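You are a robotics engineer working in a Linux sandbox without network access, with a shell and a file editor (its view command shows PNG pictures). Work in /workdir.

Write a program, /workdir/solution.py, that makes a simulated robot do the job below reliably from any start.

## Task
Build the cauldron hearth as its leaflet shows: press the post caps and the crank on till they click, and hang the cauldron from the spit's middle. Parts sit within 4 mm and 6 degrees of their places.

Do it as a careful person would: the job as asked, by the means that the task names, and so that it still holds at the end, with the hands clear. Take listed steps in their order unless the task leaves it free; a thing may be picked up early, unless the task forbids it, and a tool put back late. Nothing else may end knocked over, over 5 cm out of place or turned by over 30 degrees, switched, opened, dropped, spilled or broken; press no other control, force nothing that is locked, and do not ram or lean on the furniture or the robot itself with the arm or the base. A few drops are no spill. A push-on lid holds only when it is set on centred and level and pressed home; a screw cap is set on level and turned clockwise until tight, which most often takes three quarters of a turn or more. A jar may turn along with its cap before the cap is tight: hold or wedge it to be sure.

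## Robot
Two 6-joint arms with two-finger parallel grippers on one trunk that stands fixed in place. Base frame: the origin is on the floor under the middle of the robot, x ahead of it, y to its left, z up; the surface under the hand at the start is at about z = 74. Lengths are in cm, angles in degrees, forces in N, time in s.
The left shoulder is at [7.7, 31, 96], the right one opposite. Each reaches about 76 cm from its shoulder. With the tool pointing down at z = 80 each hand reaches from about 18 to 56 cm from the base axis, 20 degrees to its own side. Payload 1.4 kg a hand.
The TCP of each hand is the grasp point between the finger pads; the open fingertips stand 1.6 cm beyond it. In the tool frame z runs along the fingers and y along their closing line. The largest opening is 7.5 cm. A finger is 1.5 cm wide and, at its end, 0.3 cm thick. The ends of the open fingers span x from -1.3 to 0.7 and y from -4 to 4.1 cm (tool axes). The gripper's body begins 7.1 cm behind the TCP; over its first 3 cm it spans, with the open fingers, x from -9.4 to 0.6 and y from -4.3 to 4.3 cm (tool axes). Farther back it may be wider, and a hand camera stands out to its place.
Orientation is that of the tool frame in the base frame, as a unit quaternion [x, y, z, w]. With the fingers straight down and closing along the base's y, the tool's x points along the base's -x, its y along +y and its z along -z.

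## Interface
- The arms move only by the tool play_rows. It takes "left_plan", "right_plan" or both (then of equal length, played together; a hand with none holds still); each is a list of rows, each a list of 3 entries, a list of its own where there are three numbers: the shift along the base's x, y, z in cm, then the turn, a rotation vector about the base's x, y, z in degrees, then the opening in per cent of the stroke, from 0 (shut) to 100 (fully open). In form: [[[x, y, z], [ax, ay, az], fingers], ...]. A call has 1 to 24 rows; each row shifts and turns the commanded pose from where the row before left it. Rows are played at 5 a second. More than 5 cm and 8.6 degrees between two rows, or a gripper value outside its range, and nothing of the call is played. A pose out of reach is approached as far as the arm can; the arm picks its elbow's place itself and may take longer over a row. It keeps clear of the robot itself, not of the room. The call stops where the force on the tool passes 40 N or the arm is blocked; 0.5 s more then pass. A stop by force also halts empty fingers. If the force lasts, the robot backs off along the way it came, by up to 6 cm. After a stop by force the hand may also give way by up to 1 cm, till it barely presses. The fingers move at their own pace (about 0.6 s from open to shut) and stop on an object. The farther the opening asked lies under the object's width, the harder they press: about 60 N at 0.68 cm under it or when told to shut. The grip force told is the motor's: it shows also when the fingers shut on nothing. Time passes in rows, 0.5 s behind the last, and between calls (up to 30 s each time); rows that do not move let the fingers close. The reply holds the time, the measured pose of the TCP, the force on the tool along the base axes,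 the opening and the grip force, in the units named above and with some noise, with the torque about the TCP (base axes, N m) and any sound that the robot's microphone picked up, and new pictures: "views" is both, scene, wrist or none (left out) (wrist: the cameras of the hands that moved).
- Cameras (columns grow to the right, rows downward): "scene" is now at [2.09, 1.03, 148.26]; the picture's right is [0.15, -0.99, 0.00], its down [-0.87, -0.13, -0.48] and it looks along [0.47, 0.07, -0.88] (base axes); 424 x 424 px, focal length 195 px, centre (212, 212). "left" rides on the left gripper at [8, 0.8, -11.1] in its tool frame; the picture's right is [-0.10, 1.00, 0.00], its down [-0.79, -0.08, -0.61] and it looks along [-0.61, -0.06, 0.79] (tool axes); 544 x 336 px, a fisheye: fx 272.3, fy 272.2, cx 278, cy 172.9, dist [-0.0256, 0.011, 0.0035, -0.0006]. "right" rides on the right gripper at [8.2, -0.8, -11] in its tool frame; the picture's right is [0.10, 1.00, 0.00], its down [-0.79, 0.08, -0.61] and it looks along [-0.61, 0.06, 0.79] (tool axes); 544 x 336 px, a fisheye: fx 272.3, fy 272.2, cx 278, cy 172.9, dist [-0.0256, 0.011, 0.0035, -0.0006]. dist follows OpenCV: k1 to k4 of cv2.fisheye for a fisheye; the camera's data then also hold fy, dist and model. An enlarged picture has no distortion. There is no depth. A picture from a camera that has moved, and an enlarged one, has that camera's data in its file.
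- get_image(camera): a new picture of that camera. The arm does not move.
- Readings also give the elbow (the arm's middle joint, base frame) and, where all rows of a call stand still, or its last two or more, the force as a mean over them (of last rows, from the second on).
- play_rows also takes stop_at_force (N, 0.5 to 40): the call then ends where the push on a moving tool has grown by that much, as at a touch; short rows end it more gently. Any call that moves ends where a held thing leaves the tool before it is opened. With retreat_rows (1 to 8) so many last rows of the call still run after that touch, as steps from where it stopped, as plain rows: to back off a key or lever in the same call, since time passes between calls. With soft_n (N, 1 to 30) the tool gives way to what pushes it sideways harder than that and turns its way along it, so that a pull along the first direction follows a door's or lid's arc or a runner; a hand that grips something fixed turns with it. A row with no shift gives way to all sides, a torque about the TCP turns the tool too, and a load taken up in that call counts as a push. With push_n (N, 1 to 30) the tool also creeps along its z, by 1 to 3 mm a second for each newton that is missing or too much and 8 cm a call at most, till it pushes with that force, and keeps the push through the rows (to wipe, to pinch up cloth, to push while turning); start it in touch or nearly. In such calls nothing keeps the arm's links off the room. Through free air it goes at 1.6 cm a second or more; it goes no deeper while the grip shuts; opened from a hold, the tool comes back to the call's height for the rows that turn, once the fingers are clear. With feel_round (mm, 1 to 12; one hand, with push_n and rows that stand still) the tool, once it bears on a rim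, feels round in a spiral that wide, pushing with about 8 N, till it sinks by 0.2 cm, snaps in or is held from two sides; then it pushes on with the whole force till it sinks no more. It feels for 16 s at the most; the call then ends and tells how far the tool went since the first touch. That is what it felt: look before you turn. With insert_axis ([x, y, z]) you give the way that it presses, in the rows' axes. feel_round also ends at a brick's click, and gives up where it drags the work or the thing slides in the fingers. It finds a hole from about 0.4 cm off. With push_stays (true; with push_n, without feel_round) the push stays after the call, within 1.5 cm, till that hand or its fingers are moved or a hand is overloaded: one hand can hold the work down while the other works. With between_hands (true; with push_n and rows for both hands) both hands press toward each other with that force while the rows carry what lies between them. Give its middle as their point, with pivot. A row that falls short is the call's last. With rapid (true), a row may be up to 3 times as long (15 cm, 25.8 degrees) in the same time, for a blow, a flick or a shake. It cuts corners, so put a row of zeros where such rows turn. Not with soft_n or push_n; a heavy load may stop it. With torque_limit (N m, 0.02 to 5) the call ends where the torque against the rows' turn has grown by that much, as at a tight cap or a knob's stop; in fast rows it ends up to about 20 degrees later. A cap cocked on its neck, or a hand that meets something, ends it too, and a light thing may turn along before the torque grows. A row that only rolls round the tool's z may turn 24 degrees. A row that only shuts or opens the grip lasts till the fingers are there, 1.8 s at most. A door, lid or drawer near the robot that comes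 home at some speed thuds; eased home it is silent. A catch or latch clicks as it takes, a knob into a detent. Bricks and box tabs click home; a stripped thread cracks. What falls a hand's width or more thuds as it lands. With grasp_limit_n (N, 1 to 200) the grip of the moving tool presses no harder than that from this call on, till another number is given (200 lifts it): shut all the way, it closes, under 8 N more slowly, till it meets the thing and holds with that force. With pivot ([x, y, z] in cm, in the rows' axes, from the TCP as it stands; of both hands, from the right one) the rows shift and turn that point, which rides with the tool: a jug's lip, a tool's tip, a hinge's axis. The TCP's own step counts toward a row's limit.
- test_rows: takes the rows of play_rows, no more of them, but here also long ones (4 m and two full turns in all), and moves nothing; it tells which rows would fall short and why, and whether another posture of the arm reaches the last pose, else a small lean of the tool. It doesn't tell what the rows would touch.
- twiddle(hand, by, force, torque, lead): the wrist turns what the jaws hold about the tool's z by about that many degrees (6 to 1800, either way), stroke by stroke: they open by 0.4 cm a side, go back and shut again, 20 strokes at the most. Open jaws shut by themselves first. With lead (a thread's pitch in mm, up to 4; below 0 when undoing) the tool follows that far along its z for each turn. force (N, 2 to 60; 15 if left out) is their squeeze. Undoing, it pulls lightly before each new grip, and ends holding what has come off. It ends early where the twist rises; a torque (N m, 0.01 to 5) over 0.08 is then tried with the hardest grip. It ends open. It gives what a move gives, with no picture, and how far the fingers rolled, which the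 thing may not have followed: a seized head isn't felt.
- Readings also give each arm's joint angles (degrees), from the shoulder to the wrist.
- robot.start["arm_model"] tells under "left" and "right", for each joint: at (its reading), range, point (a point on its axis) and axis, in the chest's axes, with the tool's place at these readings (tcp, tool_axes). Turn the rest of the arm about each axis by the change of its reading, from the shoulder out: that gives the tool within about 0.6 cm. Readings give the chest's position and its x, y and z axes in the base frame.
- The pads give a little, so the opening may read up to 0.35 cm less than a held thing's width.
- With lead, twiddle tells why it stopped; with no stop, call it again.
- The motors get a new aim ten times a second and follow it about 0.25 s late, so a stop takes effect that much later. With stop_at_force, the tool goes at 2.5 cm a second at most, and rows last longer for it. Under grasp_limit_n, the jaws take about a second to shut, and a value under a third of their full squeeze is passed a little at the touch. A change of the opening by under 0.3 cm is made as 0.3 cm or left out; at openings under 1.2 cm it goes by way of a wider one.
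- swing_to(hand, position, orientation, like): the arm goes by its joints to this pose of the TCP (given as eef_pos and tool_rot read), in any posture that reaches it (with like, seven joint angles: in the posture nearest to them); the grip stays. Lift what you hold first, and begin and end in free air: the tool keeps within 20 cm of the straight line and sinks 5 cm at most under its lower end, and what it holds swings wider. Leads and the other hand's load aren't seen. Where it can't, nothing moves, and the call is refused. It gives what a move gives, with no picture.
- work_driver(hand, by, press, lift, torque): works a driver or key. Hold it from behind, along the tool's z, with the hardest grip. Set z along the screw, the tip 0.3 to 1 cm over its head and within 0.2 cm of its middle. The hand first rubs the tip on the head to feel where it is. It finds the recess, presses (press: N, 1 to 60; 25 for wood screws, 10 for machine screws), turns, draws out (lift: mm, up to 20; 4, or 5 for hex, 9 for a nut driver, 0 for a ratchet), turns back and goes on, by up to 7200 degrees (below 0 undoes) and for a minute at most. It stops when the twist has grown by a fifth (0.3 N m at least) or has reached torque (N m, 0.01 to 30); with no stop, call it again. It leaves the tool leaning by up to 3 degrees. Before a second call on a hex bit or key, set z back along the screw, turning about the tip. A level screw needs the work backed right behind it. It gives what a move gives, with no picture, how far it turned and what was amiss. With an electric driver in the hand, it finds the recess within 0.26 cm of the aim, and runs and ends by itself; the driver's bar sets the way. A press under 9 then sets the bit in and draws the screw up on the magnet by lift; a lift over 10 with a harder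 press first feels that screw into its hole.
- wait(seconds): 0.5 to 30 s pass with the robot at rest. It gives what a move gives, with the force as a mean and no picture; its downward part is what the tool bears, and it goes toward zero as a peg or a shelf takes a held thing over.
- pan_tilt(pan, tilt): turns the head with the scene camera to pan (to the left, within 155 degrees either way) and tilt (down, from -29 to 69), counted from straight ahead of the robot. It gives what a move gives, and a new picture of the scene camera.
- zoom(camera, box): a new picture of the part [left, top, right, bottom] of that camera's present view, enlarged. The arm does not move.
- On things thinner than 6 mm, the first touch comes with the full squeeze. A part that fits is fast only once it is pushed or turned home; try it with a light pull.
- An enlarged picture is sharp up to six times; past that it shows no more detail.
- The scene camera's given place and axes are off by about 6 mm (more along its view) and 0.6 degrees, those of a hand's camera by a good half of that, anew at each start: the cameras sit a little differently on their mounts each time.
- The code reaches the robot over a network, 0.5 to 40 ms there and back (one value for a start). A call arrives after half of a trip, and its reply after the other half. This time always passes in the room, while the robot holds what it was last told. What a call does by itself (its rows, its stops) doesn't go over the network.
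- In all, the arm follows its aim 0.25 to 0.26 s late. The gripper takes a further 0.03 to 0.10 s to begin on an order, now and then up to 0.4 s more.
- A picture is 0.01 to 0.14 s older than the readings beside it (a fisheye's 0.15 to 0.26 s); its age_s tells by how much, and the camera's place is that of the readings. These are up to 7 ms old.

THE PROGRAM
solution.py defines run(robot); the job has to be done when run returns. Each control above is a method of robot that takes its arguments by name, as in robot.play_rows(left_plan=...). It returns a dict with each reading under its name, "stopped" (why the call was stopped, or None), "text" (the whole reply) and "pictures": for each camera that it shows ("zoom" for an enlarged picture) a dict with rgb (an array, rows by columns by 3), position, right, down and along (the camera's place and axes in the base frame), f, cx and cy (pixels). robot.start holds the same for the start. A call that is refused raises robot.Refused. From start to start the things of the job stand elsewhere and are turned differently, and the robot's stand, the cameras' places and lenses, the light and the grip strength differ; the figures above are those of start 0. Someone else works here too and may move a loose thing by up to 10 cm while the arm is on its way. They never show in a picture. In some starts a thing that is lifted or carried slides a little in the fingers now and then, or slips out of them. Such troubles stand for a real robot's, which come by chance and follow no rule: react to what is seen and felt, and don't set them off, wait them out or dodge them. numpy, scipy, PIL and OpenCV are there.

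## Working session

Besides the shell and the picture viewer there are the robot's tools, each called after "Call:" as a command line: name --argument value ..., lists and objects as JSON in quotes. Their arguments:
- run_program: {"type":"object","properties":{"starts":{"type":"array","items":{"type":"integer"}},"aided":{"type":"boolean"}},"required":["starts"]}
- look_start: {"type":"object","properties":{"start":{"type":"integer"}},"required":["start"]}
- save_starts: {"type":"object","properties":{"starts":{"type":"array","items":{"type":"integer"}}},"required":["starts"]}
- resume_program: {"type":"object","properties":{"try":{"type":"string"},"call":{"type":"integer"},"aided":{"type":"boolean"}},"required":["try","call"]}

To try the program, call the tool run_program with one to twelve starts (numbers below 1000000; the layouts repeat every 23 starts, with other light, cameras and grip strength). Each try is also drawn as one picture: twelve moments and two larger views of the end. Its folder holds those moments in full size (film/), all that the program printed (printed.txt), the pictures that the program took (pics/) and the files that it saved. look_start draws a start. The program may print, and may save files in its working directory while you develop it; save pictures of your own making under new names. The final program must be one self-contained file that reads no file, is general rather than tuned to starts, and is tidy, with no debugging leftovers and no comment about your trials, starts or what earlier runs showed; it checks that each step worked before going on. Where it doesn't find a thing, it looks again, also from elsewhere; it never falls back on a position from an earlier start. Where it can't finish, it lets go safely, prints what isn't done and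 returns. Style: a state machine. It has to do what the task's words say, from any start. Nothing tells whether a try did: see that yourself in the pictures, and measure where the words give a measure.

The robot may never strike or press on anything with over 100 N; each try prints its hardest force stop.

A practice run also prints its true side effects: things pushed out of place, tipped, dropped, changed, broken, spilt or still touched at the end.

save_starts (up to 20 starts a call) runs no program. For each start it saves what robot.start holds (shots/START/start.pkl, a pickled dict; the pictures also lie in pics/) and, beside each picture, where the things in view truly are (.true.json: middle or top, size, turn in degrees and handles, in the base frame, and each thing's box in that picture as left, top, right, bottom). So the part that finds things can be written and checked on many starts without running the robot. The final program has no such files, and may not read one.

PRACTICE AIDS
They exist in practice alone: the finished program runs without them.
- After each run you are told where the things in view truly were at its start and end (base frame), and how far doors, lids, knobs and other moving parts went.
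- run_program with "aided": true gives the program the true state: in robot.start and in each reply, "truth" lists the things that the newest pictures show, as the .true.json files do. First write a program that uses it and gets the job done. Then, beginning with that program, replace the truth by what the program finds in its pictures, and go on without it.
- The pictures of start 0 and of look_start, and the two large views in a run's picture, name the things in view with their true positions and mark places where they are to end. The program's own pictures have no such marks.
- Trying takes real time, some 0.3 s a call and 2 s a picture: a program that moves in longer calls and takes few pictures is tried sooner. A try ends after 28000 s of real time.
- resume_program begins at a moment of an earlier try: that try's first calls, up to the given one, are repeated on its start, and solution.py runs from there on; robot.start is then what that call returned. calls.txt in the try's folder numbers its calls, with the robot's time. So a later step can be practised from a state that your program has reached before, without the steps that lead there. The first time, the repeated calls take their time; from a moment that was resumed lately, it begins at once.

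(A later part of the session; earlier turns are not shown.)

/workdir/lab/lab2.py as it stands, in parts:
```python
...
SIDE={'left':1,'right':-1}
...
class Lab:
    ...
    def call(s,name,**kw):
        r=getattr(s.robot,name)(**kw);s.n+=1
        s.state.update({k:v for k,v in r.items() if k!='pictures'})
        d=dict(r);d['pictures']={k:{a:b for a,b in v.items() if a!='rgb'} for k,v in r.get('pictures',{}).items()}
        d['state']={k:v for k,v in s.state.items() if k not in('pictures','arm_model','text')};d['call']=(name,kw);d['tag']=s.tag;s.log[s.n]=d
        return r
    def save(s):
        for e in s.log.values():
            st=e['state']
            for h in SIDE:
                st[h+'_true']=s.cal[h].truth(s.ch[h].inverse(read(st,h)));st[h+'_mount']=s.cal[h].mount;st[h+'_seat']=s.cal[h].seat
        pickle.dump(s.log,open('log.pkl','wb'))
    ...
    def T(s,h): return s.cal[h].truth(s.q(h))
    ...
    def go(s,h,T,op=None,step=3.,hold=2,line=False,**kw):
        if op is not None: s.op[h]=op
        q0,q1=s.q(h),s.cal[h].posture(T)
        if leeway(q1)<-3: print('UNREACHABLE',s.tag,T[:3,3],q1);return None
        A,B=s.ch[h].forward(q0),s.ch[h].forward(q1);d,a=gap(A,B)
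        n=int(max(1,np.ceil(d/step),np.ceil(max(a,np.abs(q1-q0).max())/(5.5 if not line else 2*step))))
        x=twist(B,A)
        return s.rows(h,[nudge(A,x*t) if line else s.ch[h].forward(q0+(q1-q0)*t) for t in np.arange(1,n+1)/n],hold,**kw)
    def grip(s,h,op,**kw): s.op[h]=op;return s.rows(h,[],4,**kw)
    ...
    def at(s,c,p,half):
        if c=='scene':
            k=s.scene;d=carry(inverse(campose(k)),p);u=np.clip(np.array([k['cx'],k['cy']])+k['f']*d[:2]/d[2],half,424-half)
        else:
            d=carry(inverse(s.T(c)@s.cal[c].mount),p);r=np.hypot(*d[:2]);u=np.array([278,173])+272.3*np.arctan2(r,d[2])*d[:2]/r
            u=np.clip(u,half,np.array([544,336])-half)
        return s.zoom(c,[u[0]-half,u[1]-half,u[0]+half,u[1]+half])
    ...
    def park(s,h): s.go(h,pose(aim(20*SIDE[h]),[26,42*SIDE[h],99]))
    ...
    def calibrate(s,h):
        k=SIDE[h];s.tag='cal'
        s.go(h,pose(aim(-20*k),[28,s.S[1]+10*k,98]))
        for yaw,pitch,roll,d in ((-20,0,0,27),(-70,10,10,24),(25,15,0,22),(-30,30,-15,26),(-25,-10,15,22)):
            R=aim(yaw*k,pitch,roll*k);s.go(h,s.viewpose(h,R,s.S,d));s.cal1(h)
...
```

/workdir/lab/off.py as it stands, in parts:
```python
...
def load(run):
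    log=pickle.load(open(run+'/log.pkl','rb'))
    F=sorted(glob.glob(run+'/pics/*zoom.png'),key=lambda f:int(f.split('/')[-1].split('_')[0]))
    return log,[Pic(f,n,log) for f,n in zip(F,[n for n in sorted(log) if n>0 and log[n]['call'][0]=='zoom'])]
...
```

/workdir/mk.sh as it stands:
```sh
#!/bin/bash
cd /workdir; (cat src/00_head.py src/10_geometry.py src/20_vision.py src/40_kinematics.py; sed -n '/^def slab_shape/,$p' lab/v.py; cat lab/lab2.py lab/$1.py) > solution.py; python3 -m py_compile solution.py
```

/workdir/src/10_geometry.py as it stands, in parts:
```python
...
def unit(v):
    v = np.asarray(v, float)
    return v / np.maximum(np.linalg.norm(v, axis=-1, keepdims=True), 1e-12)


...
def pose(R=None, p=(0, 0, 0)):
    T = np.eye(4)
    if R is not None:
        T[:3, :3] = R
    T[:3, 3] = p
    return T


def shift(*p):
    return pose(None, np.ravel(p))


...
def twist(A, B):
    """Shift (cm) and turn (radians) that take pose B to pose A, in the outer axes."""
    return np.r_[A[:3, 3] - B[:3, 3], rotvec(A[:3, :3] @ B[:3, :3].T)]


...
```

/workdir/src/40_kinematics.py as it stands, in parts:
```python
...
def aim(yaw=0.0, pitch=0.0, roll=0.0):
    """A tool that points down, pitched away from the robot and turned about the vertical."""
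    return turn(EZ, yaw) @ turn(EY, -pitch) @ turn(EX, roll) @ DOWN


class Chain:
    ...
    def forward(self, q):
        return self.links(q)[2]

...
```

View /workdir/v/leaf.png

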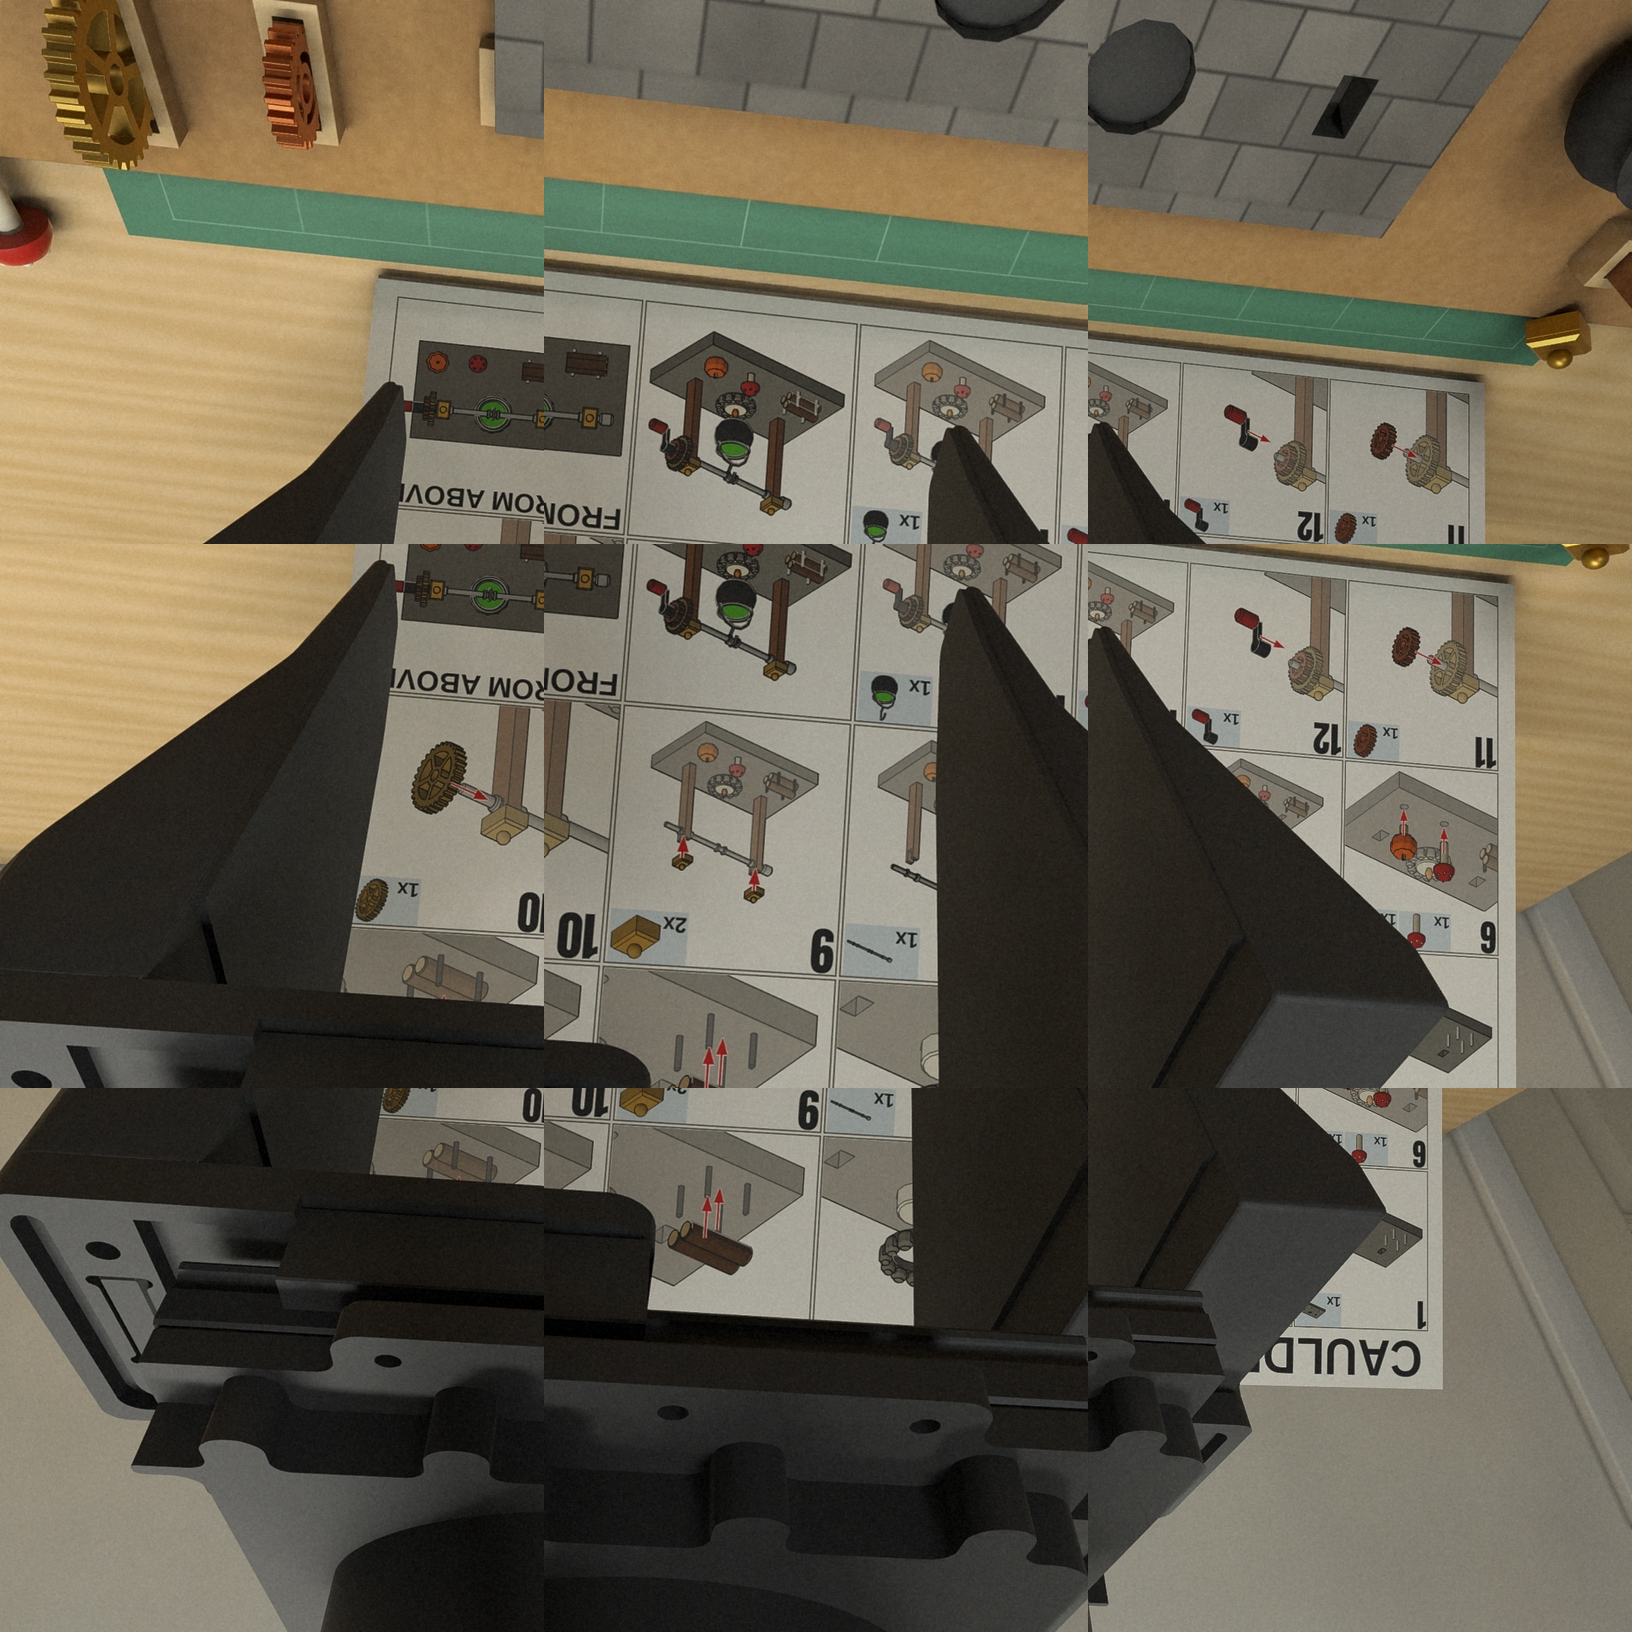

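```bash
cd /workdir; python3 -c "
from PIL import Image
im=Image.open('v/leaf.png')
a=im.crop((640,320,860,530)).rotate(180).resize((880,840),Image.LANCZOS)
b=im.crop((860,660,920,725)).rotate(180).resize((480,520),Image.LANCZOS)
M=Image.new('RGB',(1360,840));M.paste(a,(0,0));M.paste(b,(880,0));M.save('v/b.png')"
```

```text
(no output)
```

View /workdir/v/b.png

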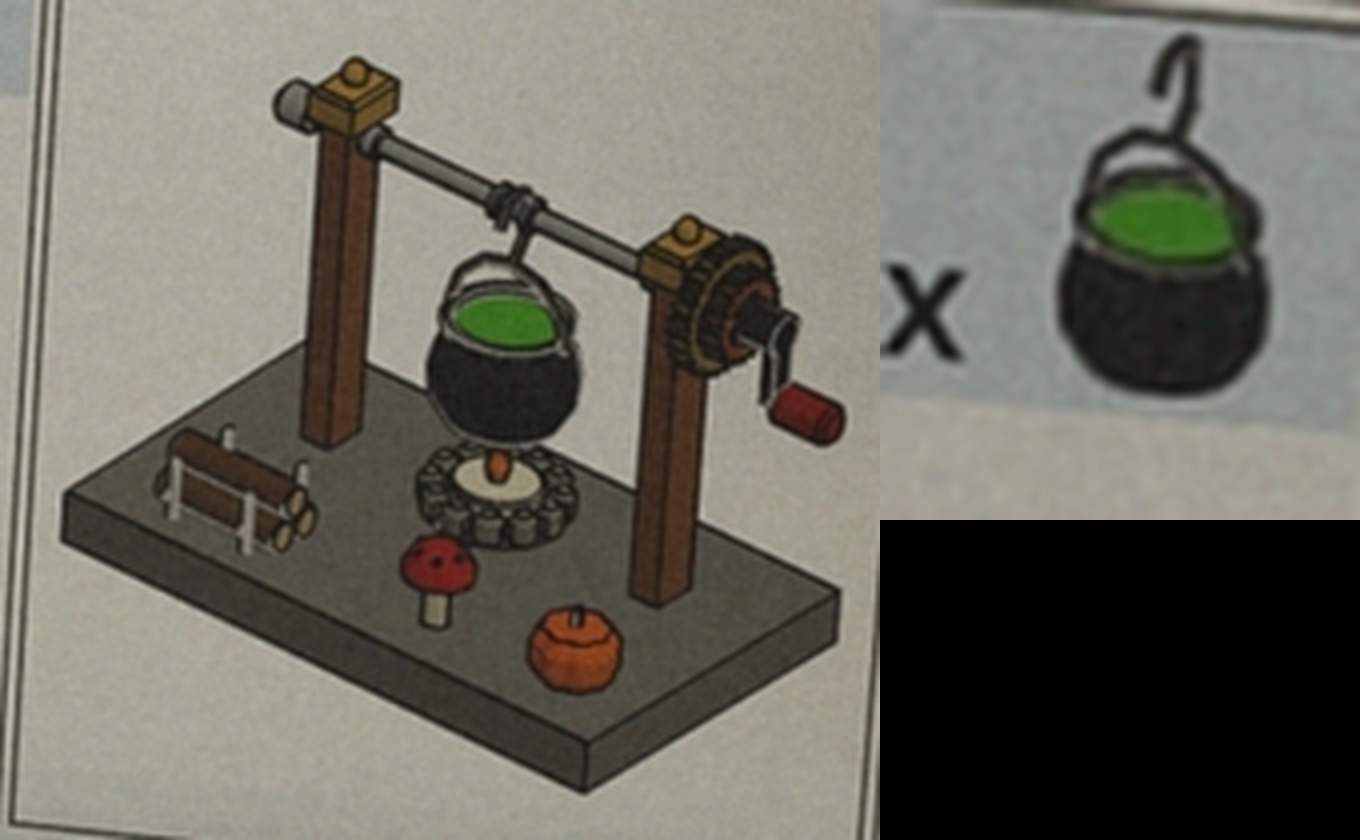

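```bash
cd /workdir
cat > lab/e5.py <<'E'
def run(robot):
    L=Lab(robot,(43.3,2));h='right'
    for a in SIDE: L.park(a)
    L.calibrate(h)
    def show(t,r): print(t,'p',np.array(r[h+'_eef_pos']),'f',np.array(r[h+'_ft_force']),'m',r.get(h+'_mean force'),'tq',np.array(r[h+'_torque']),r['stopped'])
    def rel(d,n=1,hold=0,rot=(0,0,0),**kw):
        return L.call('play_rows',**{h+'_plan':[[list(map(float,d)),list(map(float,rot)),L.op[h]]]*n+[[[0,0,0],[0,0,0],L.op[h]]]*hold},**kw)
    R=aim(30,10)
    L.go(h,pose(R,[42.3,-4,88]),op=0);r=L.go(h,pose(R,[42.3,-4,81]),line=True);show('above',r)
    r=rel((0,0,-.2),20,stop_at_force=3);show('touch3',r);print(r['text']);print('true',L.T(h)[:3,3])
    show('hold',rel((0,0,0),3))
    for i in range(8): show('down.2',rel((0,0,-.2),1,3))
    for i in range(4): show('x+.2',rel((.2,0,0),1,3))
    for i in range(12): show('up.2',rel((0,0,.2),1,3))
    show('up',rel((0,0,1),1,3))
    for f in (1,2,5,10):
        r=rel((0,0,-.15),24,stop_at_force=f);show('touch%g'%f,r);show(' hold',rel((0,0,0),3));show(' up',rel((0,0,1),1,3))
    r=rel((0,0,0),10,push_n=5);show('push5',r);print(r['text']);show(' hold',rel((0,0,0),3))
    r=rel((0,0,0),10,push_n=15,insert_axis=[0,0,-1]);show('push15',r);show(' hold',rel((0,0,0),3))
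    r=rel((0,.1,0),10,push_n=4);show('push4 slide',r);show(' hold',rel((0,0,0),3))
    show('up',rel((0,0,1),3,3))
    for d in ((.05,0,0),(-.05,0,0),(0,.05,0),(0,-.05,0),(0,0,.05),(0,0,-.05)):
        P=[]
        for i in range(8): P.append(np.array(rel(d,1,1)[h+'_eef_pos']))
        print(d,(np.array(P)-P[0])@unit(d), np.array(P[-1])-P[0])
    L.save()
E
./mk.sh e5
```

```text
(no output)
```

Call:
run_program --starts '[7]'

```text
start 7: the program ran to its end; ended at 141 s after 107 calls; force stops 0; side effects: none; picture: runs/008_start7/film.png
truly, at the start (base frame, cm): flame light middle [35.6, 22.6, 76.8], turned -166.0 degrees; fire ring middle [37.7, 45.0, 74.7], turned 137.0 degrees; forked post middle [51.1, 32.0, 83.0], turned -90.0 degrees; forked post middle [51.1, 26.2, 83.0], turned 0.0 degrees; spit bar middle [39.8, -28.0, 76.5], turned -90.0 degrees; big spit gear middle [50.3, -21.9, 77.4], turned 180.0 degrees; little spit gear middle [50.3, -16.4, 76.6], turned 180.0 degrees; hook cauldron middle [50.3, 20.0, 79.9], turned -70.0 degrees; fire log middle [29.5, 11.5, 75.6], turned 178.0 degrees; fire log middle [29.5, 2.0, 75.6], turned 178.0 degrees; fire log middle [29.5, -7.5, 75.6], turned 178.0 degrees; little pumpkin middle [24.5, -4.6, 76.3], turned 178.0 degrees; little toadstool middle [34.5, -16.6, 77.4], turned -143.0 degrees; post cap middle [30.6, 21.6, 76.0], turned -85.0 degrees; spit crank middle [42.2, -19.0, 75.7], turned 0.0 degrees; hearth slab middle [43.3, 2.0, 77.2], turned -90.0 degrees
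truly, at the end (base frame, cm): flame light middle [35.6, 22.6, 76.8], turned -166.0 degrees; fire ring middle [37.7, 45.0, 74.7], turned 137.0 degrees; forked post middle [51.1, 32.0, 83.0], turned -90.0 degrees; forked post middle [51.1, 26.2, 83.0], turned 0.0 degrees; spit bar middle [39.8, -28.0, 76.5], turned -90.0 degrees; big spit gear middle [50.3, -21.9, 77.4], turned 180.0 degrees; little spit gear middle [50.3, -16.4, 76.6], turned 180.0 degrees; hook cauldron middle [50.3, 20.0, 79.9], turned -70.0 degrees; fire log middle [29.5, 11.5, 75.6], turned 178.0 degrees; fire log middle [29.5, 2.0, 75.6], turned 178.0 degrees; fire log middle [29.5, -7.5, 75.6], turned 178.0 degrees; little pumpkin middle [24.5, -4.6, 76.3], turned 178.0 degrees; little toadstool middle [34.5, -16.6, 77.4], turned -143.0 degrees; post cap middle [30.6, 21.6, 76.0], turned -85.0 degrees; spit crank middle [42.2, -19.0, 75.7], turned 0.0 degrees; hearth slab middle [43.3, 2.0, 77.2], turned -90.0 degrees
15] f [ 0.2 -0.2  0.8] m None tq [-0.01  0.03 -0.02] None
 hold p [42.91 -3.51 80.16] f [-0.1  0.4 -0.8] m [-0.01, 0.12, 0.32] tq [-0.02  0.   -0.02] None
 up p [42.8  -3.62 80.39] f [ 0.2 -0.3  0.1] m [0.02, 0.08, -0.79] tq [ 0.02  0.   -0.04] None
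touch10 p [42.97 -3.44 78.87] f [-0.2  0.3  7.6] m None tq [-0.03  0.05  0.01] None
 hold p [42.96 -3.45 78.86] f [-0.8 -0.1  6.3] m [-0.18, -0.33, 6.57] tq [-0.05  0.06  0.01] None
 up p [42.98 -3.47 78.92] f [0.  0.5 1.7] m [-0.51, 0.02, 1.53] tq [-0.03  0.03 -0.03] None
push5 p [42.96 -3.46 78.85] f [-3.2 -2.2  4.2] m [-1.98, -1.35, 4.85] tq [-0.03  0.08 -0.01] None
time: 86.1
left_eef_pos: [26.21, 42.05, 98.97]
left_tool_rot: [-0.174, 0.985, 0.002, 0.002]
left_ft_force: [0.1, 0.1, 0.5]
left_mean force: [-0.03, 0.0, -0.02]
left_torque: [0.0, 0.01, -0.01]
left_width: 7.5
left_grasp_force: 0.1
left_joint angles: [-29.0, 1.1, 0.0, 101.3, 77.3, 90.2, -8.9]
left_elbow: [8.18, 31.19, 122.4]
right_eef_pos: [42.96, -3.46, 78.85]
right_tool_rot: [-0.254, 0.963, 0.029, 0.088]
right_ft_force: [-3.2, -2.2, 4.2]
right_mean force: [-1.98, -1.35, 4.85]
right_torque: [-0.03, 0.08, -0.01]
right_width: 0.0
right_grasp_force: 41.0
right_joint angles: [35.2, 49.7, 0.0, 77.0, 42.7, 90.3, 5.7]
right_elbow: [24.09, -17.21, 113.11]
right joints allow a turn about the tool's z of: [110.0, -120.0]
chest position: [-0.0, 0.01, 96.0]
chest axes: [[1.0, 0.0, 0.0001], [0.0, 1.0, 0.0], [-0.0001, 0.0, 1.0]]
head pan, tilt: [9.1, 61.5]
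 hold p [42.97 -3.45 78.87] f [-1.2 -1.1  5.1] m [-1.86, -1.27, 5.06] tq [-0.03  0.   -0.05] None
push15 p [43.01 -3.53 78.71] f [-5.2 -2.3 13.3] m [-2.47, -1.92, 11.99] tq [-0.03  0.03 -0.01] None
 hold p [42.99 -3.48 78.73] f [-2.7 -1.1 14.2] m [-3.2, -1.69, 13.27] tq [-0.07  0.07 -0.04] None
push4 slide p [42.88 -3.26 78.82] f [-2.  -3.   9.1] m None tq [-0.03  0.06  0.03] None
 hold p [42.89 -3.23 78.86] f [ 1.2 -0.1  8.5] m [-1.59, -2.48, 8.07] tq [-0.03  0.16  0.01] None
up p [42.86 -2.96 79.36] f [ 0.7 -0.3  0.3] m [0.03, -0.34, -0.56] tq [-0.01  0.02  0.05] None
(0.05, 0, 0) [0.   0.07 0.1  0.17 0.25 0.35 0.35 0.35] [0.35 0.23 0.37]
(-0.05, 0, 0) [0.   0.02 0.03 0.07 0.07 0.13 0.35 0.36] [-0.36 -0.14 -0.26]
(0, 0.05, 0) [0.   0.   0.08 0.19 0.19 0.33 0.36 0.36] [0.   0.36 0.17]
(0, -0.05, 0) [0.   0.01 0.01 0.04 0.04 0.12 0.2  0.24] [-0.09 -0.24 -0.15]
(0, 0, 0.05) [0.   0.   0.   0.02 0.02 0.06 0.06 0.04] [ 0.03 -0.1   0.04]
(0, 0, -0.05) [0.   0.   0.   0.12 0.09 0.1  0.1  0.1 ] [-0.08 -0.02 -0.1 ]
```

```bash
cd /workdir; grep -v '^left_\|^right_\|^chest\|^head\|^time' runs/008_start7/printed.txt | head -52 | cut -c1-130
```

```text
UNREACHABLE cal [40.09  0.83 90.47] [40.23 65.1  21.64 93.26 90.   20.23]
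cal right 0.78 [ 0.31 -0.3   0.18] [-1.44 -0.    0.26]
cal right 0.90 [ 0.05 -0.01 -0.05] [ 0.01  0.2  -0.05]
cal right 0.89 [-0.18 -0.13 -0.1 ] [-0.05  0.29  0.16]
cal right 0.88 [-0.1  -0.05  0.01] [-0.25 -0.09  0.46]
UNREACHABLE cal [42.51  4.16 85.73] [45.03   nan   nan   nan 99.83 20.49]
cal right 0.88 [-0.06  0.03 -0.01] [-0.11 -0.07  0.31]
above p [42.16 -3.55 81.3 ] f [0.  0.5 0.5] m [0.12, 0.2, 0.16] tq [0.02 0.02 0.01] None
touch3 p [42.14 -3.59 80.42] f [-0.8 -0.3  0.5] m None tq [ 0.04 -0.01 -0.02] stopped in row 6 (right hand): the force on the tool
right joints allow a turn about the tool's z of: [110.0, -130.0]
stopped in row 6 (right hand): the force on the tool changed by as much as was asked; the commanded pose now lies on the row's lin
true [42.21 -3.97 80.3 ]
hold p [42.16 -3.61 80.41] f [ 0.8  0.3 -0.1] m [0.65, 0.4, -0.14] tq [ 0.02 -0.02  0.01] None
down.2 p [42.17 -3.63 80.37] f [-0.1  0.3  0. ] m [0.49, 0.26, -0.06] tq [ 0.   -0.05 -0.01] None
down.2 p [42.1  -3.6  80.22] f [ 0.4  0.4 -0.7] m [0.57, 0.24, -0.13] tq [-0.01  0.04 -0.02] None
down.2 p [42.17 -3.59 80.21] f [ 0.6 -0.1  0. ] m [0.07, 0.1, 0.33] tq [-0.02  0.03 -0.02] None
down.2 p [42.15 -3.56 80.09] f [ 0.9 -0.7  0.9] m [0.0, 0.16, 0.24] tq [0.02 0.   0.  ] None
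down.2 p [42.18 -3.58 79.99] f [ 0.3 -0.3 -0.8] m [0.06, 0.02, 0.56] tq [ 0.04  0.02 -0.01] None
down.2 p [42.16 -3.56 79.78] f [-0.2 -0.2  0.3] m [0.26, 0.34, 0.44] tq [-0.06  0.02 -0.01] None
down.2 p [42.15 -3.6  79.49] f [-0.8  0.3  1.2] m [-0.17, -0.19, 0.4] tq [-0.02  0.04  0.01] None
down.2 p [42.15 -3.56 79.31] f [-0.7  0.6  0.7] m [-0.1, -0.07, 0.31] tq [ 0.    0.   -0.01] None
x+.2 p [42.21 -3.6  79.13] f [-1.7 -0.2  0.5] m [-1.56, -0.73, 0.29] tq [ 0.02  0.   -0.03] None
x+.2 p [42.52 -3.51 79.2 ] f [-1.  -0.9  0. ] m [-1.18, -0.94, -0.02] tq [0.02 0.01 0.02] None
x+.2 p [42.69 -3.41 79.2 ] f [-1.6 -1.1  0.1] m [-1.33, -1.08, -0.07] tq [ 0.01  0.01 -0.02] None
x+.2 p [42.87 -3.43 79.18] f [-1.7 -1.4 -0.3] m [-1.65, -0.78, 0.26] tq [ 0.03 -0.04 -0.05] None
up.2 p [42.88 -3.44 79.27] f [-1.4  0.   0.4] m [-0.96, -0.15, -0.13] tq [-0.02 -0.04  0.01] None
up.2 p [42.92 -3.43 79.42] f [-1.  -1.   0.6] m [0.42, 0.46, -0.21] tq [ 0.01 -0.03 -0.02] None
up.2 p [42.82 -3.5  79.45] f [ 0.1 -0.1 -0.6] m [-0.6, -0.33, -0.28] tq [ 0.01  0.   -0.03] None
up.2 p [42.86 -3.49 79.61] f [-0.5 -0.3 -0.3] m [-0.34, -0.59, -0.24] tq [ 0.    0.   -0.01] None
up.2 p [42.86 -3.59 79.63] f [0.5 0.6 0.2] m [0.01, 0.41, -0.41] tq [ 0.05 -0.02  0.01] None
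up.2 p [42.78 -3.65 79.77] f [ 0.   0.8 -0.1] m [0.95, 0.76, 0.02] tq [ 0.01  0.01 -0.02] None
up.2 p [42.75 -3.62 79.92] f [ 0.7 -0.4 -0.3] m [0.08, 0.26, -0.56] tq [ 0.   -0.02  0.  ] None
up.2 p [42.78 -3.62 80.05] f [-0.2 -0.1 -0.5] m [-0.35, 0.13, -0.54] tq [ 0.01  0.   -0.03] None
up.2 p [42.78 -3.62 80.29] f [ 0.5  0.7 -0.4] m [-0.59, 0.06, -0.42] tq [-0.01 -0.02 -0.01] None
up.2 p [42.8  -3.6  80.54] f [-0.3  0.5  0.6] m [-0.08, -0.16, -0.52] tq [0.   0.   0.04] None
up.2 p [42.79 -3.61 80.66] f [ 0.2 -0.6 -0.8] m [0.06, 0.23, -0.78] tq [-0.01  0.02  0.01] None
up.2 p [42.72 -3.67 80.86] f [ 0.2  0.3 -0.7] m [0.34, -0.36, -0.56] tq [ 0.04 -0.04 -0.01] None
up p [42.71 -3.69 81.83] f [ 0.6  0.3 -0.3] m [0.1, 0.1, -0.98] tq [ 0.03  0.02 -0.01] None
touch1 p [42.78 -3.61 81.91] f [-1.8 -0.9  0.5] m None tq [ 0.01 -0.01  0.  ] stopped in row 2 (right hand): the force on the tool
 hold p [42.8  -3.61 81.93] f [-0.1 -1.2  0.4] m [-0.93, -0.57, -0.12] tq [0.01 0.02 0.04] None
 up p [42.75 -3.62 82.42] f [ 0.2 -0.3 -0.1] m [0.16, 0.22, -0.61] tq [-0.02  0.   -0.01] None
touch2 p [42.87 -3.54 82.39] f [3.3 2.5 0. ] m None tq [0.01 0.04 0.  ] stopped in row 2 (right hand): the force on the tool chang
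 hold p [42.82 -3.54 82.35] f [0.3 0.9 0.9] m [0.7, 0.4, 0.19] tq [0.   0.03 0.04] None
 up p [42.74 -3.61 82.94] f [-0.3 -0.3 -0.6] m [-0.72, -0.19, -0.68] tq [-0.03  0.   -0.03] None
touch5 p [42.91 -3.5  80.15] f [ 0.2 -0.2  0.8] m None tq [-0.01  0.03 -0.02] None
 hold p [42.91 -3.51 80.16] f [-0.1  0.4 -0.8] m [-0.01, 0.12, 0.32] tq [-0.02  0.   -0.02] None
 up p [42.8  -3.62 80.39] f [ 0.2 -0.3  0.1] m [0.02, 0.08, -0.79] tq [ 0.02  0.   -0.04] None
touch10 p [42.97 -3.44 78.87] f [-0.2  0.3  7.6] m None tq [-0.03  0.05  0.01] None
 hold p [42.96 -3.45 78.86] f [-0.8 -0.1  6.3] m [-0.18, -0.33, 6.57] tq [-0.05  0.06  0.01] None
 up p [42.98 -3.47 78.92] f [0.  0.5 1.7] m [-0.51, 0.02, 1.53] tq [-0.03  0.03 -0.03] None
push5 p [42.96 -3.46 78.85] f [-3.2 -2.2  4.2] m [-1.98, -1.35, 4.85] tq [-0.03  0.08 -0.01] None
right joints allow a turn about the tool's z of: [110.0, -120.0]
```

```bash
cd /workdir; grep '^stopped' runs/008_start7/printed.txt | head -2; cat > lab/e6.py <<'E'
def run(robot):
    L=Lab(robot,(43.3,2));h='right';ch=L.ch[h];out={}
    for a in SIDE: L.park(a)
    for name,T in (('a',pose(aim(30,20),[44,-2,86])),('b',pose(aim(20,60),[46,-12,93]))):
        L.go(h,T,op=0);q0=L.q(h);cmd=[q0.copy()]
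        def play(qs,hold=1):
            rows=[]
            for q in qs:
                x=twist(ch.forward(q),ch.forward(cmd[0]));cmd[0]=q.copy();rows.append([x[:3].tolist(),np.degrees(x[3:]).tolist(),0])
            L.call('play_rows',right_plan=rows+[[[0,0,0],[0,0,0],0]]*hold);return L.q(h)-q0
        seq=np.r_[np.arange(0,2.01,.1),np.arange(1.9,-2.01,-.1),np.arange(-1.9,.01,.1)]
        out[name]=(seq,np.array([play([q0+s]) for s in seq]))
        D=[]
        rng=np.random.default_rng(1)
        for amp,n in ((1.5,12),(1.5,22),(1.,12),(.7,12)):
            for i in range(6):
                d=rng.uniform(-.5,.5,6)
                D.append(np.r_[amp,n,play([q0+d+amp*(1-k/n)*(-1)**k for k in range(n+1)])-d])
        out[name+'d']=np.array(D);D=[]
        for i in range(16):
            d=rng.uniform(-.5,.5,6);n=(2,6)[i//8]
            play([q0+d-2],2);D.append(play([q0+d-2*(1-k/n) for k in range(1,n+1)],2)-d)
        out[name+'r']=np.array(D)
    pickle.dump(out,open('out.pkl','wb'))
E
./mk.sh e6
```

```text
stopped in row 6 (right hand): the force on the tool changed by as much as was asked; the commanded pose now lies on the row's line, as far along as the tool got
```

Call:
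run_program --starts '[7]'

```text
start 7: the program crashed; ended at 85 s after 85 calls; force stops 0; side effects: none; picture: runs/009_start7/film.png
truly, at the start (base frame, cm): flame light middle [35.6, 22.6, 76.8], turned -166.0 degrees; fire ring middle [37.7, 45.0, 74.7], turned 137.0 degrees; forked post middle [51.1, 32.0, 83.0], turned -90.0 degrees; forked post middle [51.1, 26.2, 83.0], turned 0.0 degrees; spit bar middle [39.8, -28.0, 76.5], turned -90.0 degrees; big spit gear middle [50.3, -21.9, 77.4], turned 180.0 degrees; little spit gear middle [50.3, -16.4, 76.6], turned 180.0 degrees; hook cauldron middle [50.3, 20.0, 79.9], turned -70.0 degrees; fire log middle [29.5, 11.5, 75.6], turned 178.0 degrees; fire log middle [29.5, 2.0, 75.6], turned 178.0 degrees; fire log middle [29.5, -7.5, 75.6], turned 178.0 degrees; little pumpkin middle [24.5, -4.6, 76.3], turned 178.0 degrees; little toadstool middle [34.5, -16.6, 77.4], turned -143.0 degrees; post cap middle [30.6, 21.6, 76.0], turned -85.0 degrees; spit crank middle [42.2, -19.0, 75.7], turned 0.0 degrees; hearth slab middle [43.3, 2.0, 77.2], turned -90.0 degrees
truly, at the end (base frame, cm): flame light middle [35.6, 22.6, 76.8], turned -166.0 degrees; fire ring middle [37.7, 45.0, 74.7], turned 137.0 degrees; forked post middle [51.1, 32.0, 83.0], turned -90.0 degrees; forked post middle [51.1, 26.2, 83.0], turned 0.0 degrees; spit bar middle [39.8, -28.0, 76.5], turned -90.0 degrees; big spit gear middle [50.3, -21.9, 77.4], turned 180.0 degrees; little spit gear middle [50.3, -16.4, 76.6], turned 180.0 degrees; hook cauldron middle [50.3, 20.0, 79.9], turned -70.0 degrees; fire log middle [29.5, 11.5, 75.6], turned 178.0 degrees; fire log middle [29.5, 2.0, 75.6],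 turned 178.0 degrees; fire log middle [29.5, -7.5, 75.6], turned 178.0 degrees; little pumpkin middle [24.5, -4.6, 76.3], turned 178.0 degrees; little toadstool middle [34.5, -16.6, 77.4], turned -143.0 degrees; post cap middle [56.4, 34.4, 75.5], turned 12.0 degrees; post cap middle [30.6, 21.6, 76.0], turned -85.0 degrees; spit crank middle [42.2, -19.0, 75.7], turned 0.0 degrees
Traceback (most recent call last):
  File "solution.py", line 704, in run
    D.append(np.r_[amp,n,play([q0+d+amp*(1-k/n)*(-1)**k for k in range(n+1)])-d])
                         ~~~~^^^^^^^^^^^^^^^^^^^^^^^^^^^^^^^^^^^^^^^^^^^^^^^^
  File "solution.py", line 696, in play
    L.call('play_rows',right_plan=rows+[[[0,0,0],[0,0,0],0]]*hold);return L.q(h)-q0
    ~~~~~~^^^^^^^^^^^^^^^^^^^^^^^^^^^^^^^^^^^^^^^^^^^^^^^^^^^^^^^^
  File "solution.py", line 630, in call
    r=getattr(s.robot,name)(**kw);s.n+=1
Refused: row 2 steps farther than a row can; nothing moved
```

```bash
cd /workdir; sed -i 's/d+amp\*(1-k\/n)\*(-1)\*\*k/d+np.array([1,1,-1,1,1,1])*amp*(1-k\/n)*(-1)**k/; s/for amp,n in ((1.5,12),(1.5,22),(1.,12),(.7,12))/for amp,n in ((1.3,12),(1.3,22),(.9,12),(.6,12))/; s/play(\[q0+d-2\],2)/play([q0+d-1,q0+d-2],2)/' lab/e6.py; ./mk.sh e6
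```

```text
(no output)
```

Call:
run_program --starts '[7]'

```text
start 7: the program ran to its end; ended at 445 s after 278 calls; force stops 0; side effects: none; picture: runs/010_start7/film.png
truly, at the start (base frame, cm): flame light middle [35.6, 22.6, 76.8], turned -166.0 degrees; fire ring middle [37.7, 45.0, 74.7], turned 137.0 degrees; forked post middle [51.1, 32.0, 83.0], turned -90.0 degrees; forked post middle [51.1, 26.2, 83.0], turned 0.0 degrees; spit bar middle [39.8, -28.0, 76.5], turned -90.0 degrees; big spit gear middle [50.3, -21.9, 77.4], turned 180.0 degrees; little spit gear middle [50.3, -16.4, 76.6], turned 180.0 degrees; hook cauldron middle [50.3, 20.0, 79.9], turned -70.0 degrees; fire log middle [29.5, 11.5, 75.6], turned 178.0 degrees; fire log middle [29.5, 2.0, 75.6], turned 178.0 degrees; fire log middle [29.5, -7.5, 75.6], turned 178.0 degrees; little pumpkin middle [24.5, -4.6, 76.3], turned 178.0 degrees; little toadstool middle [34.5, -16.6, 77.4], turned -143.0 degrees; post cap middle [30.6, 21.6, 76.0], turned -85.0 degrees; spit crank middle [42.2, -19.0, 75.7], turned 0.0 degrees; hearth slab middle [43.3, 2.0, 77.2], turned -90.0 degrees
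truly, at the end (base frame, cm): flame light middle [35.6, 22.6, 76.8], turned -166.0 degrees; fire ring middle [37.7, 45.0, 74.7], turned 137.0 degrees; forked post middle [51.1, 32.0, 83.0], turned -90.0 degrees; forked post middle [51.1, 26.2, 83.0], turned 0.0 degrees; spit bar middle [39.8, -28.0, 76.5], turned -90.0 degrees; big spit gear middle [50.3, -21.9, 77.4], turned 180.0 degrees; little spit gear middle [50.3, -16.4, 76.6], turned 180.0 degrees; hook cauldron middle [50.3, 20.0, 79.9], turned -70.0 degrees; fire log middle [29.5, 11.5, 75.6], turned 178.0 degrees; fire log middle [29.5, 2.0, 75.6], turned 178.0 degrees; fire log middle [29.5, -7.5, 75.6], turned 178.0 degrees; little pumpkin middle [24.5, -4.6, 76.3], turned 178.0 degrees; little toadstool middle [34.5, -16.6, 77.4], turned -143.0 degrees; post cap middle [56.4, 34.4, 75.5], turned 12.0 degrees; post cap middle [30.6, 21.6, 76.0], turned -85.0 degrees; spit crank middle [42.2, -19.0, 75.7], turned 0.0 degrees
```

```bash
cd /workdir; cat > o10.py <<'E'
import pickle,numpy as np
np.set_printoptions(precision=2,suppress=True,linewidth=200)
o=pickle.load(open('runs/010_start7/out.pkl','rb'))
try:
    import matplotlib;print('mpl')
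except Exception as e: print(e)
for n in 'ab':
    s,Q=o[n];E=Q-s[:,None]
    for j in range(6): print(n,j,'up',E[8:21,j].mean().round(2),E[8:21,j].std().round(2),'down',E[38:61,j].mean().round(2),E[38:61,j].std().round(2),E[40:56,j])
    D=o[n+'d']
    for k in range(4): print(D[6*k,:2],D[6*k:6*k+6,2:].mean(0),D[6*k:6*k+6,2:].std(0))
    D=o[n+'r']
    for k in range(2): print('ramp',D[8*k:8*k+8].mean(0),D[8*k:8*k+8].std(0))
E
python3 o10.py
```

```text
No module named 'matplotlib'
a 0 up -0.11 0.05 down 0.27 0.08 [0.07 0.17 0.26 0.18 0.33 0.15 0.2  0.29 0.26 0.33 0.32 0.25 0.26 0.38 0.21 0.27]
a 1 up 0.1 0.1 down 0.86 0.09 [0.84 0.77 0.83 0.96 0.92 0.78 0.81 0.98 1.   0.87 0.79 0.8  0.84 0.94 1.05 1.  ]
a 2 up -0.28 0.2 down -0.48 0.13 [-0.37 -0.46 -0.63 -0.69 -0.48 -0.4  -0.62 -0.64 -0.67 -0.36 -0.6  -0.36 -0.62 -0.5  -0.53 -0.42]
a 3 up -0.21 0.16 down 0.08 0.15 [-0.17 -0.18 -0.03  0.2   0.1  -0.08  0.11  0.16  0.35 -0.15  0.05  0.09  0.1   0.17  0.37  0.29]
a 4 up -0.2 0.13 down 0.43 0.14 [0.17 0.33 0.42 0.48 0.68 0.23 0.18 0.32 0.44 0.51 0.43 0.46 0.5  0.6  0.27 0.47]
a 5 up 0.06 0.13 down 0.39 0.13 [0.16 0.24 0.44 0.48 0.58 0.22 0.3  0.38 0.46 0.5  0.27 0.17 0.3  0.42 0.45 0.49]
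[ 1.3 12. ] [ 0.08  0.46 -0.42 -0.15  0.18  0.22] [0.06 0.14 0.3  0.28 0.07 0.1 ]
[ 1.3 22. ] [ 0.02  0.54 -0.69  0.16  0.12  0.16] [0.05 0.08 0.15 0.1  0.11 0.14]
[ 0.9 12. ] [ 0.02  0.42 -0.59  0.06  0.11  0.21] [0.04 0.12 0.18 0.14 0.04 0.14]
[ 0.6 12. ] [ 0.02  0.41 -0.52  0.04  0.14  0.14] [0.07 0.05 0.17 0.2  0.1  0.11]
ramp [-0.15 -0.11 -0.5  -0.43 -0.21 -0.03] [0.05 0.14 0.13 0.18 0.12 0.09]
ramp [-0.16 -0.   -0.55 -0.23 -0.15 -0.09] [0.06 0.15 0.15 0.2  0.16 0.1 ]
b 0 up -0.23 0.09 down 0.08 0.11 [ 0.27  0.02  0.02  0.27  0.1  -0.02  0.07  0.04 -0.02  0.09  0.19  0.23  0.14  0.15  0.05 -0.04]
b 1 up -0.52 0.09 down 0.15 0.09 [ 0.11 -0.02  0.04 -0.02  0.13  0.23  0.25  0.29  0.13  0.19  0.24  0.18  0.17  0.18  0.3   0.17]
b 2 up 0.29 0.13 down 0.32 0.11 [0.42 0.41 0.32 0.27 0.36 0.45 0.36 0.27 0.4  0.26 0.29 0.47 0.27 0.15 0.21 0.25]
b 3 up -0.65 0.24 down -0.36 0.18 [-0.63 -0.23 -0.39 -0.16 -0.55 -0.47 -0.36 -0.29 -0.53 -0.28 -0.55 -0.54 -0.31 -0.06 -0.48 -0.23]
b 4 up -0.05 0.14 down 0.44 0.17 [0.72 0.42 0.12 0.54 0.49 0.29 0.34 0.32 0.27 0.43 0.54 0.66 0.53 0.63 0.36 0.4 ]
b 5 up -0.35 0.13 down -0.07 0.13 [-0.02 -0.04 -0.3  -0.12 -0.    0.04 -0.29 -0.16  0.05 -0.03 -0.15 -0.02 -0.    0.11 -0.4  -0.05]
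[ 1.3 12. ] [-0.09 -0.23  0.43 -0.53  0.27 -0.3 ] [0.1  0.06 0.18 0.24 0.17 0.04]
[ 1.3 22. ] [-0.23 -0.27  0.46 -0.54  0.07 -0.31] [0.08 0.06 0.04 0.13 0.2  0.08]
[ 0.9 12. ] [-0.19 -0.29  0.43 -0.35  0.29 -0.22] [0.09 0.06 0.14 0.19 0.22 0.15]
[ 0.6 12. ] [-0.24 -0.17  0.51 -0.6   0.14 -0.27] [0.07 0.08 0.08 0.14 0.15 0.12]
ramp [-0.38 -0.54  0.58 -1.08 -0.19 -0.38] [0.12 0.14 0.14 0.22 0.2  0.1 ]
ramp [-0.41 -0.46  0.39 -0.9  -0.16 -0.51] [0.07 0.08 0.1  0.18 0.11 0.14]
```

```bash
cd /workdir
cat >> lab/lab2.py <<'E'
    def rel(s,h,d,n=1,hold=0,rot=(0,0,0),**kw):
        return s.call('play_rows',**{h+'_plan':[[list(map(float,d)),list(map(float,rot)),s.op[h]]]*n+[[[0,0,0],[0,0,0],s.op[h]]]*hold},**kw)
    def truth(s,h,name,near=None):
        t=[t for t in s.call('get_image',camera=h)['truth'] if t['name']==name]
        if near is not None: t.sort(key=lambda t:np.linalg.norm(np.array(t['centre'])-near))
        return t[0] if t else None
    def show(s,h,t,r):
        print(t,'p',s.T(h)[:3,3],'f',np.array(r[h+'_ft_force']),'w',r[h+'_width'],'t',r['time'],[l for l in r['text'].split('\n') if not l.startswith(('left','right','chest','head','time','truth'))])
    def settle(s,h,T,n=2):
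        for i in range(n):
            x=twist(T,s.T(h));s.rel(h,x[:3],1,2,np.degrees(x[3:]))
E
sed -i 's/for yaw,pitch,roll,d in ((-20,0,0,27),(-70,10,10,24),(25,15,0,22),(-30,30,-15,26),(-25,-10,15,22))/for yaw,pitch,roll,d in ((-20,15,0,27),(-70,20,10,24),(25,25,0,24),(-30,35,-15,26),(-25,50,15,25),(-50,30,-20,27),(10,40,20,27))/' lab/lab2.py
cat > lab/e7.py <<'E'
def run(robot):
    L=Lab(robot,(43.3,2));h='right'
    for a in SIDE: L.park(a)
    L.calibrate(h);R=aim(30,10)
    L.go(h,pose(R,[34.5,-16.6,88]),op=60);t=L.truth(h,'little toadstool');print(t);p=np.array(t['centre'])
    G=pose(R,[p[0],p[1],74.9+3.7]);G=G@shift(0,0,-.6)
    L.go(h,G@shift(0,0,-3),line=True);L.settle(h,G@shift(0,0,-3));L.go(h,G,line=True,step=1);L.settle(h,G,1)
    L.show(h,'grip',L.grip(h,0));L.at(h,p,60)
    L.go(h,shift(0,0,6)@G,line=True);print(L.truth(h,'little toadstool'))
    hole=np.array([38.5,-1,77.1])
    L.go(h,shift(*(hole[:2]-p[:2]),5)@G)
    for i,off in enumerate([(0,0),(.1,0),(0,.15),(-.2,0),(0,-.25),(.2,.2),(-.3,.1),(.1,-.4)]):
        for k in range(2):
            t=L.truth(h,'little toadstool');d=hole+[*off,2.5+.5]-t['centre'];L.go(h,shift(d)@L.T(h),line=True)
        t=L.truth(h,'little toadstool');print('--',off,np.array(t['centre'])-hole-[0,0,2.5],t['tilt'])
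        L.show(h,'down',L.rel(h,(0,0,-.25),8,2));t=L.truth(h,'little toadstool');e=np.array(t['centre'])-hole-[0,0,2.5];print(e,t['tilt'])
        L.at(h,hole+[0,0,2],60)
        if e[2]>-.4:
            L.show(h,'feel',L.rel(h,(0,0,0),4,push_n=8,feel_round=5,insert_axis=[0,0,-1]));t=L.truth(h,'little toadstool');print(np.array(t['centre'])-hole-[0,0,2.5],t['tilt'])
        L.rel(h,(0,0,1),4,2)
    L.save()
E
./mk.sh e7
```

```text
(no output)
```

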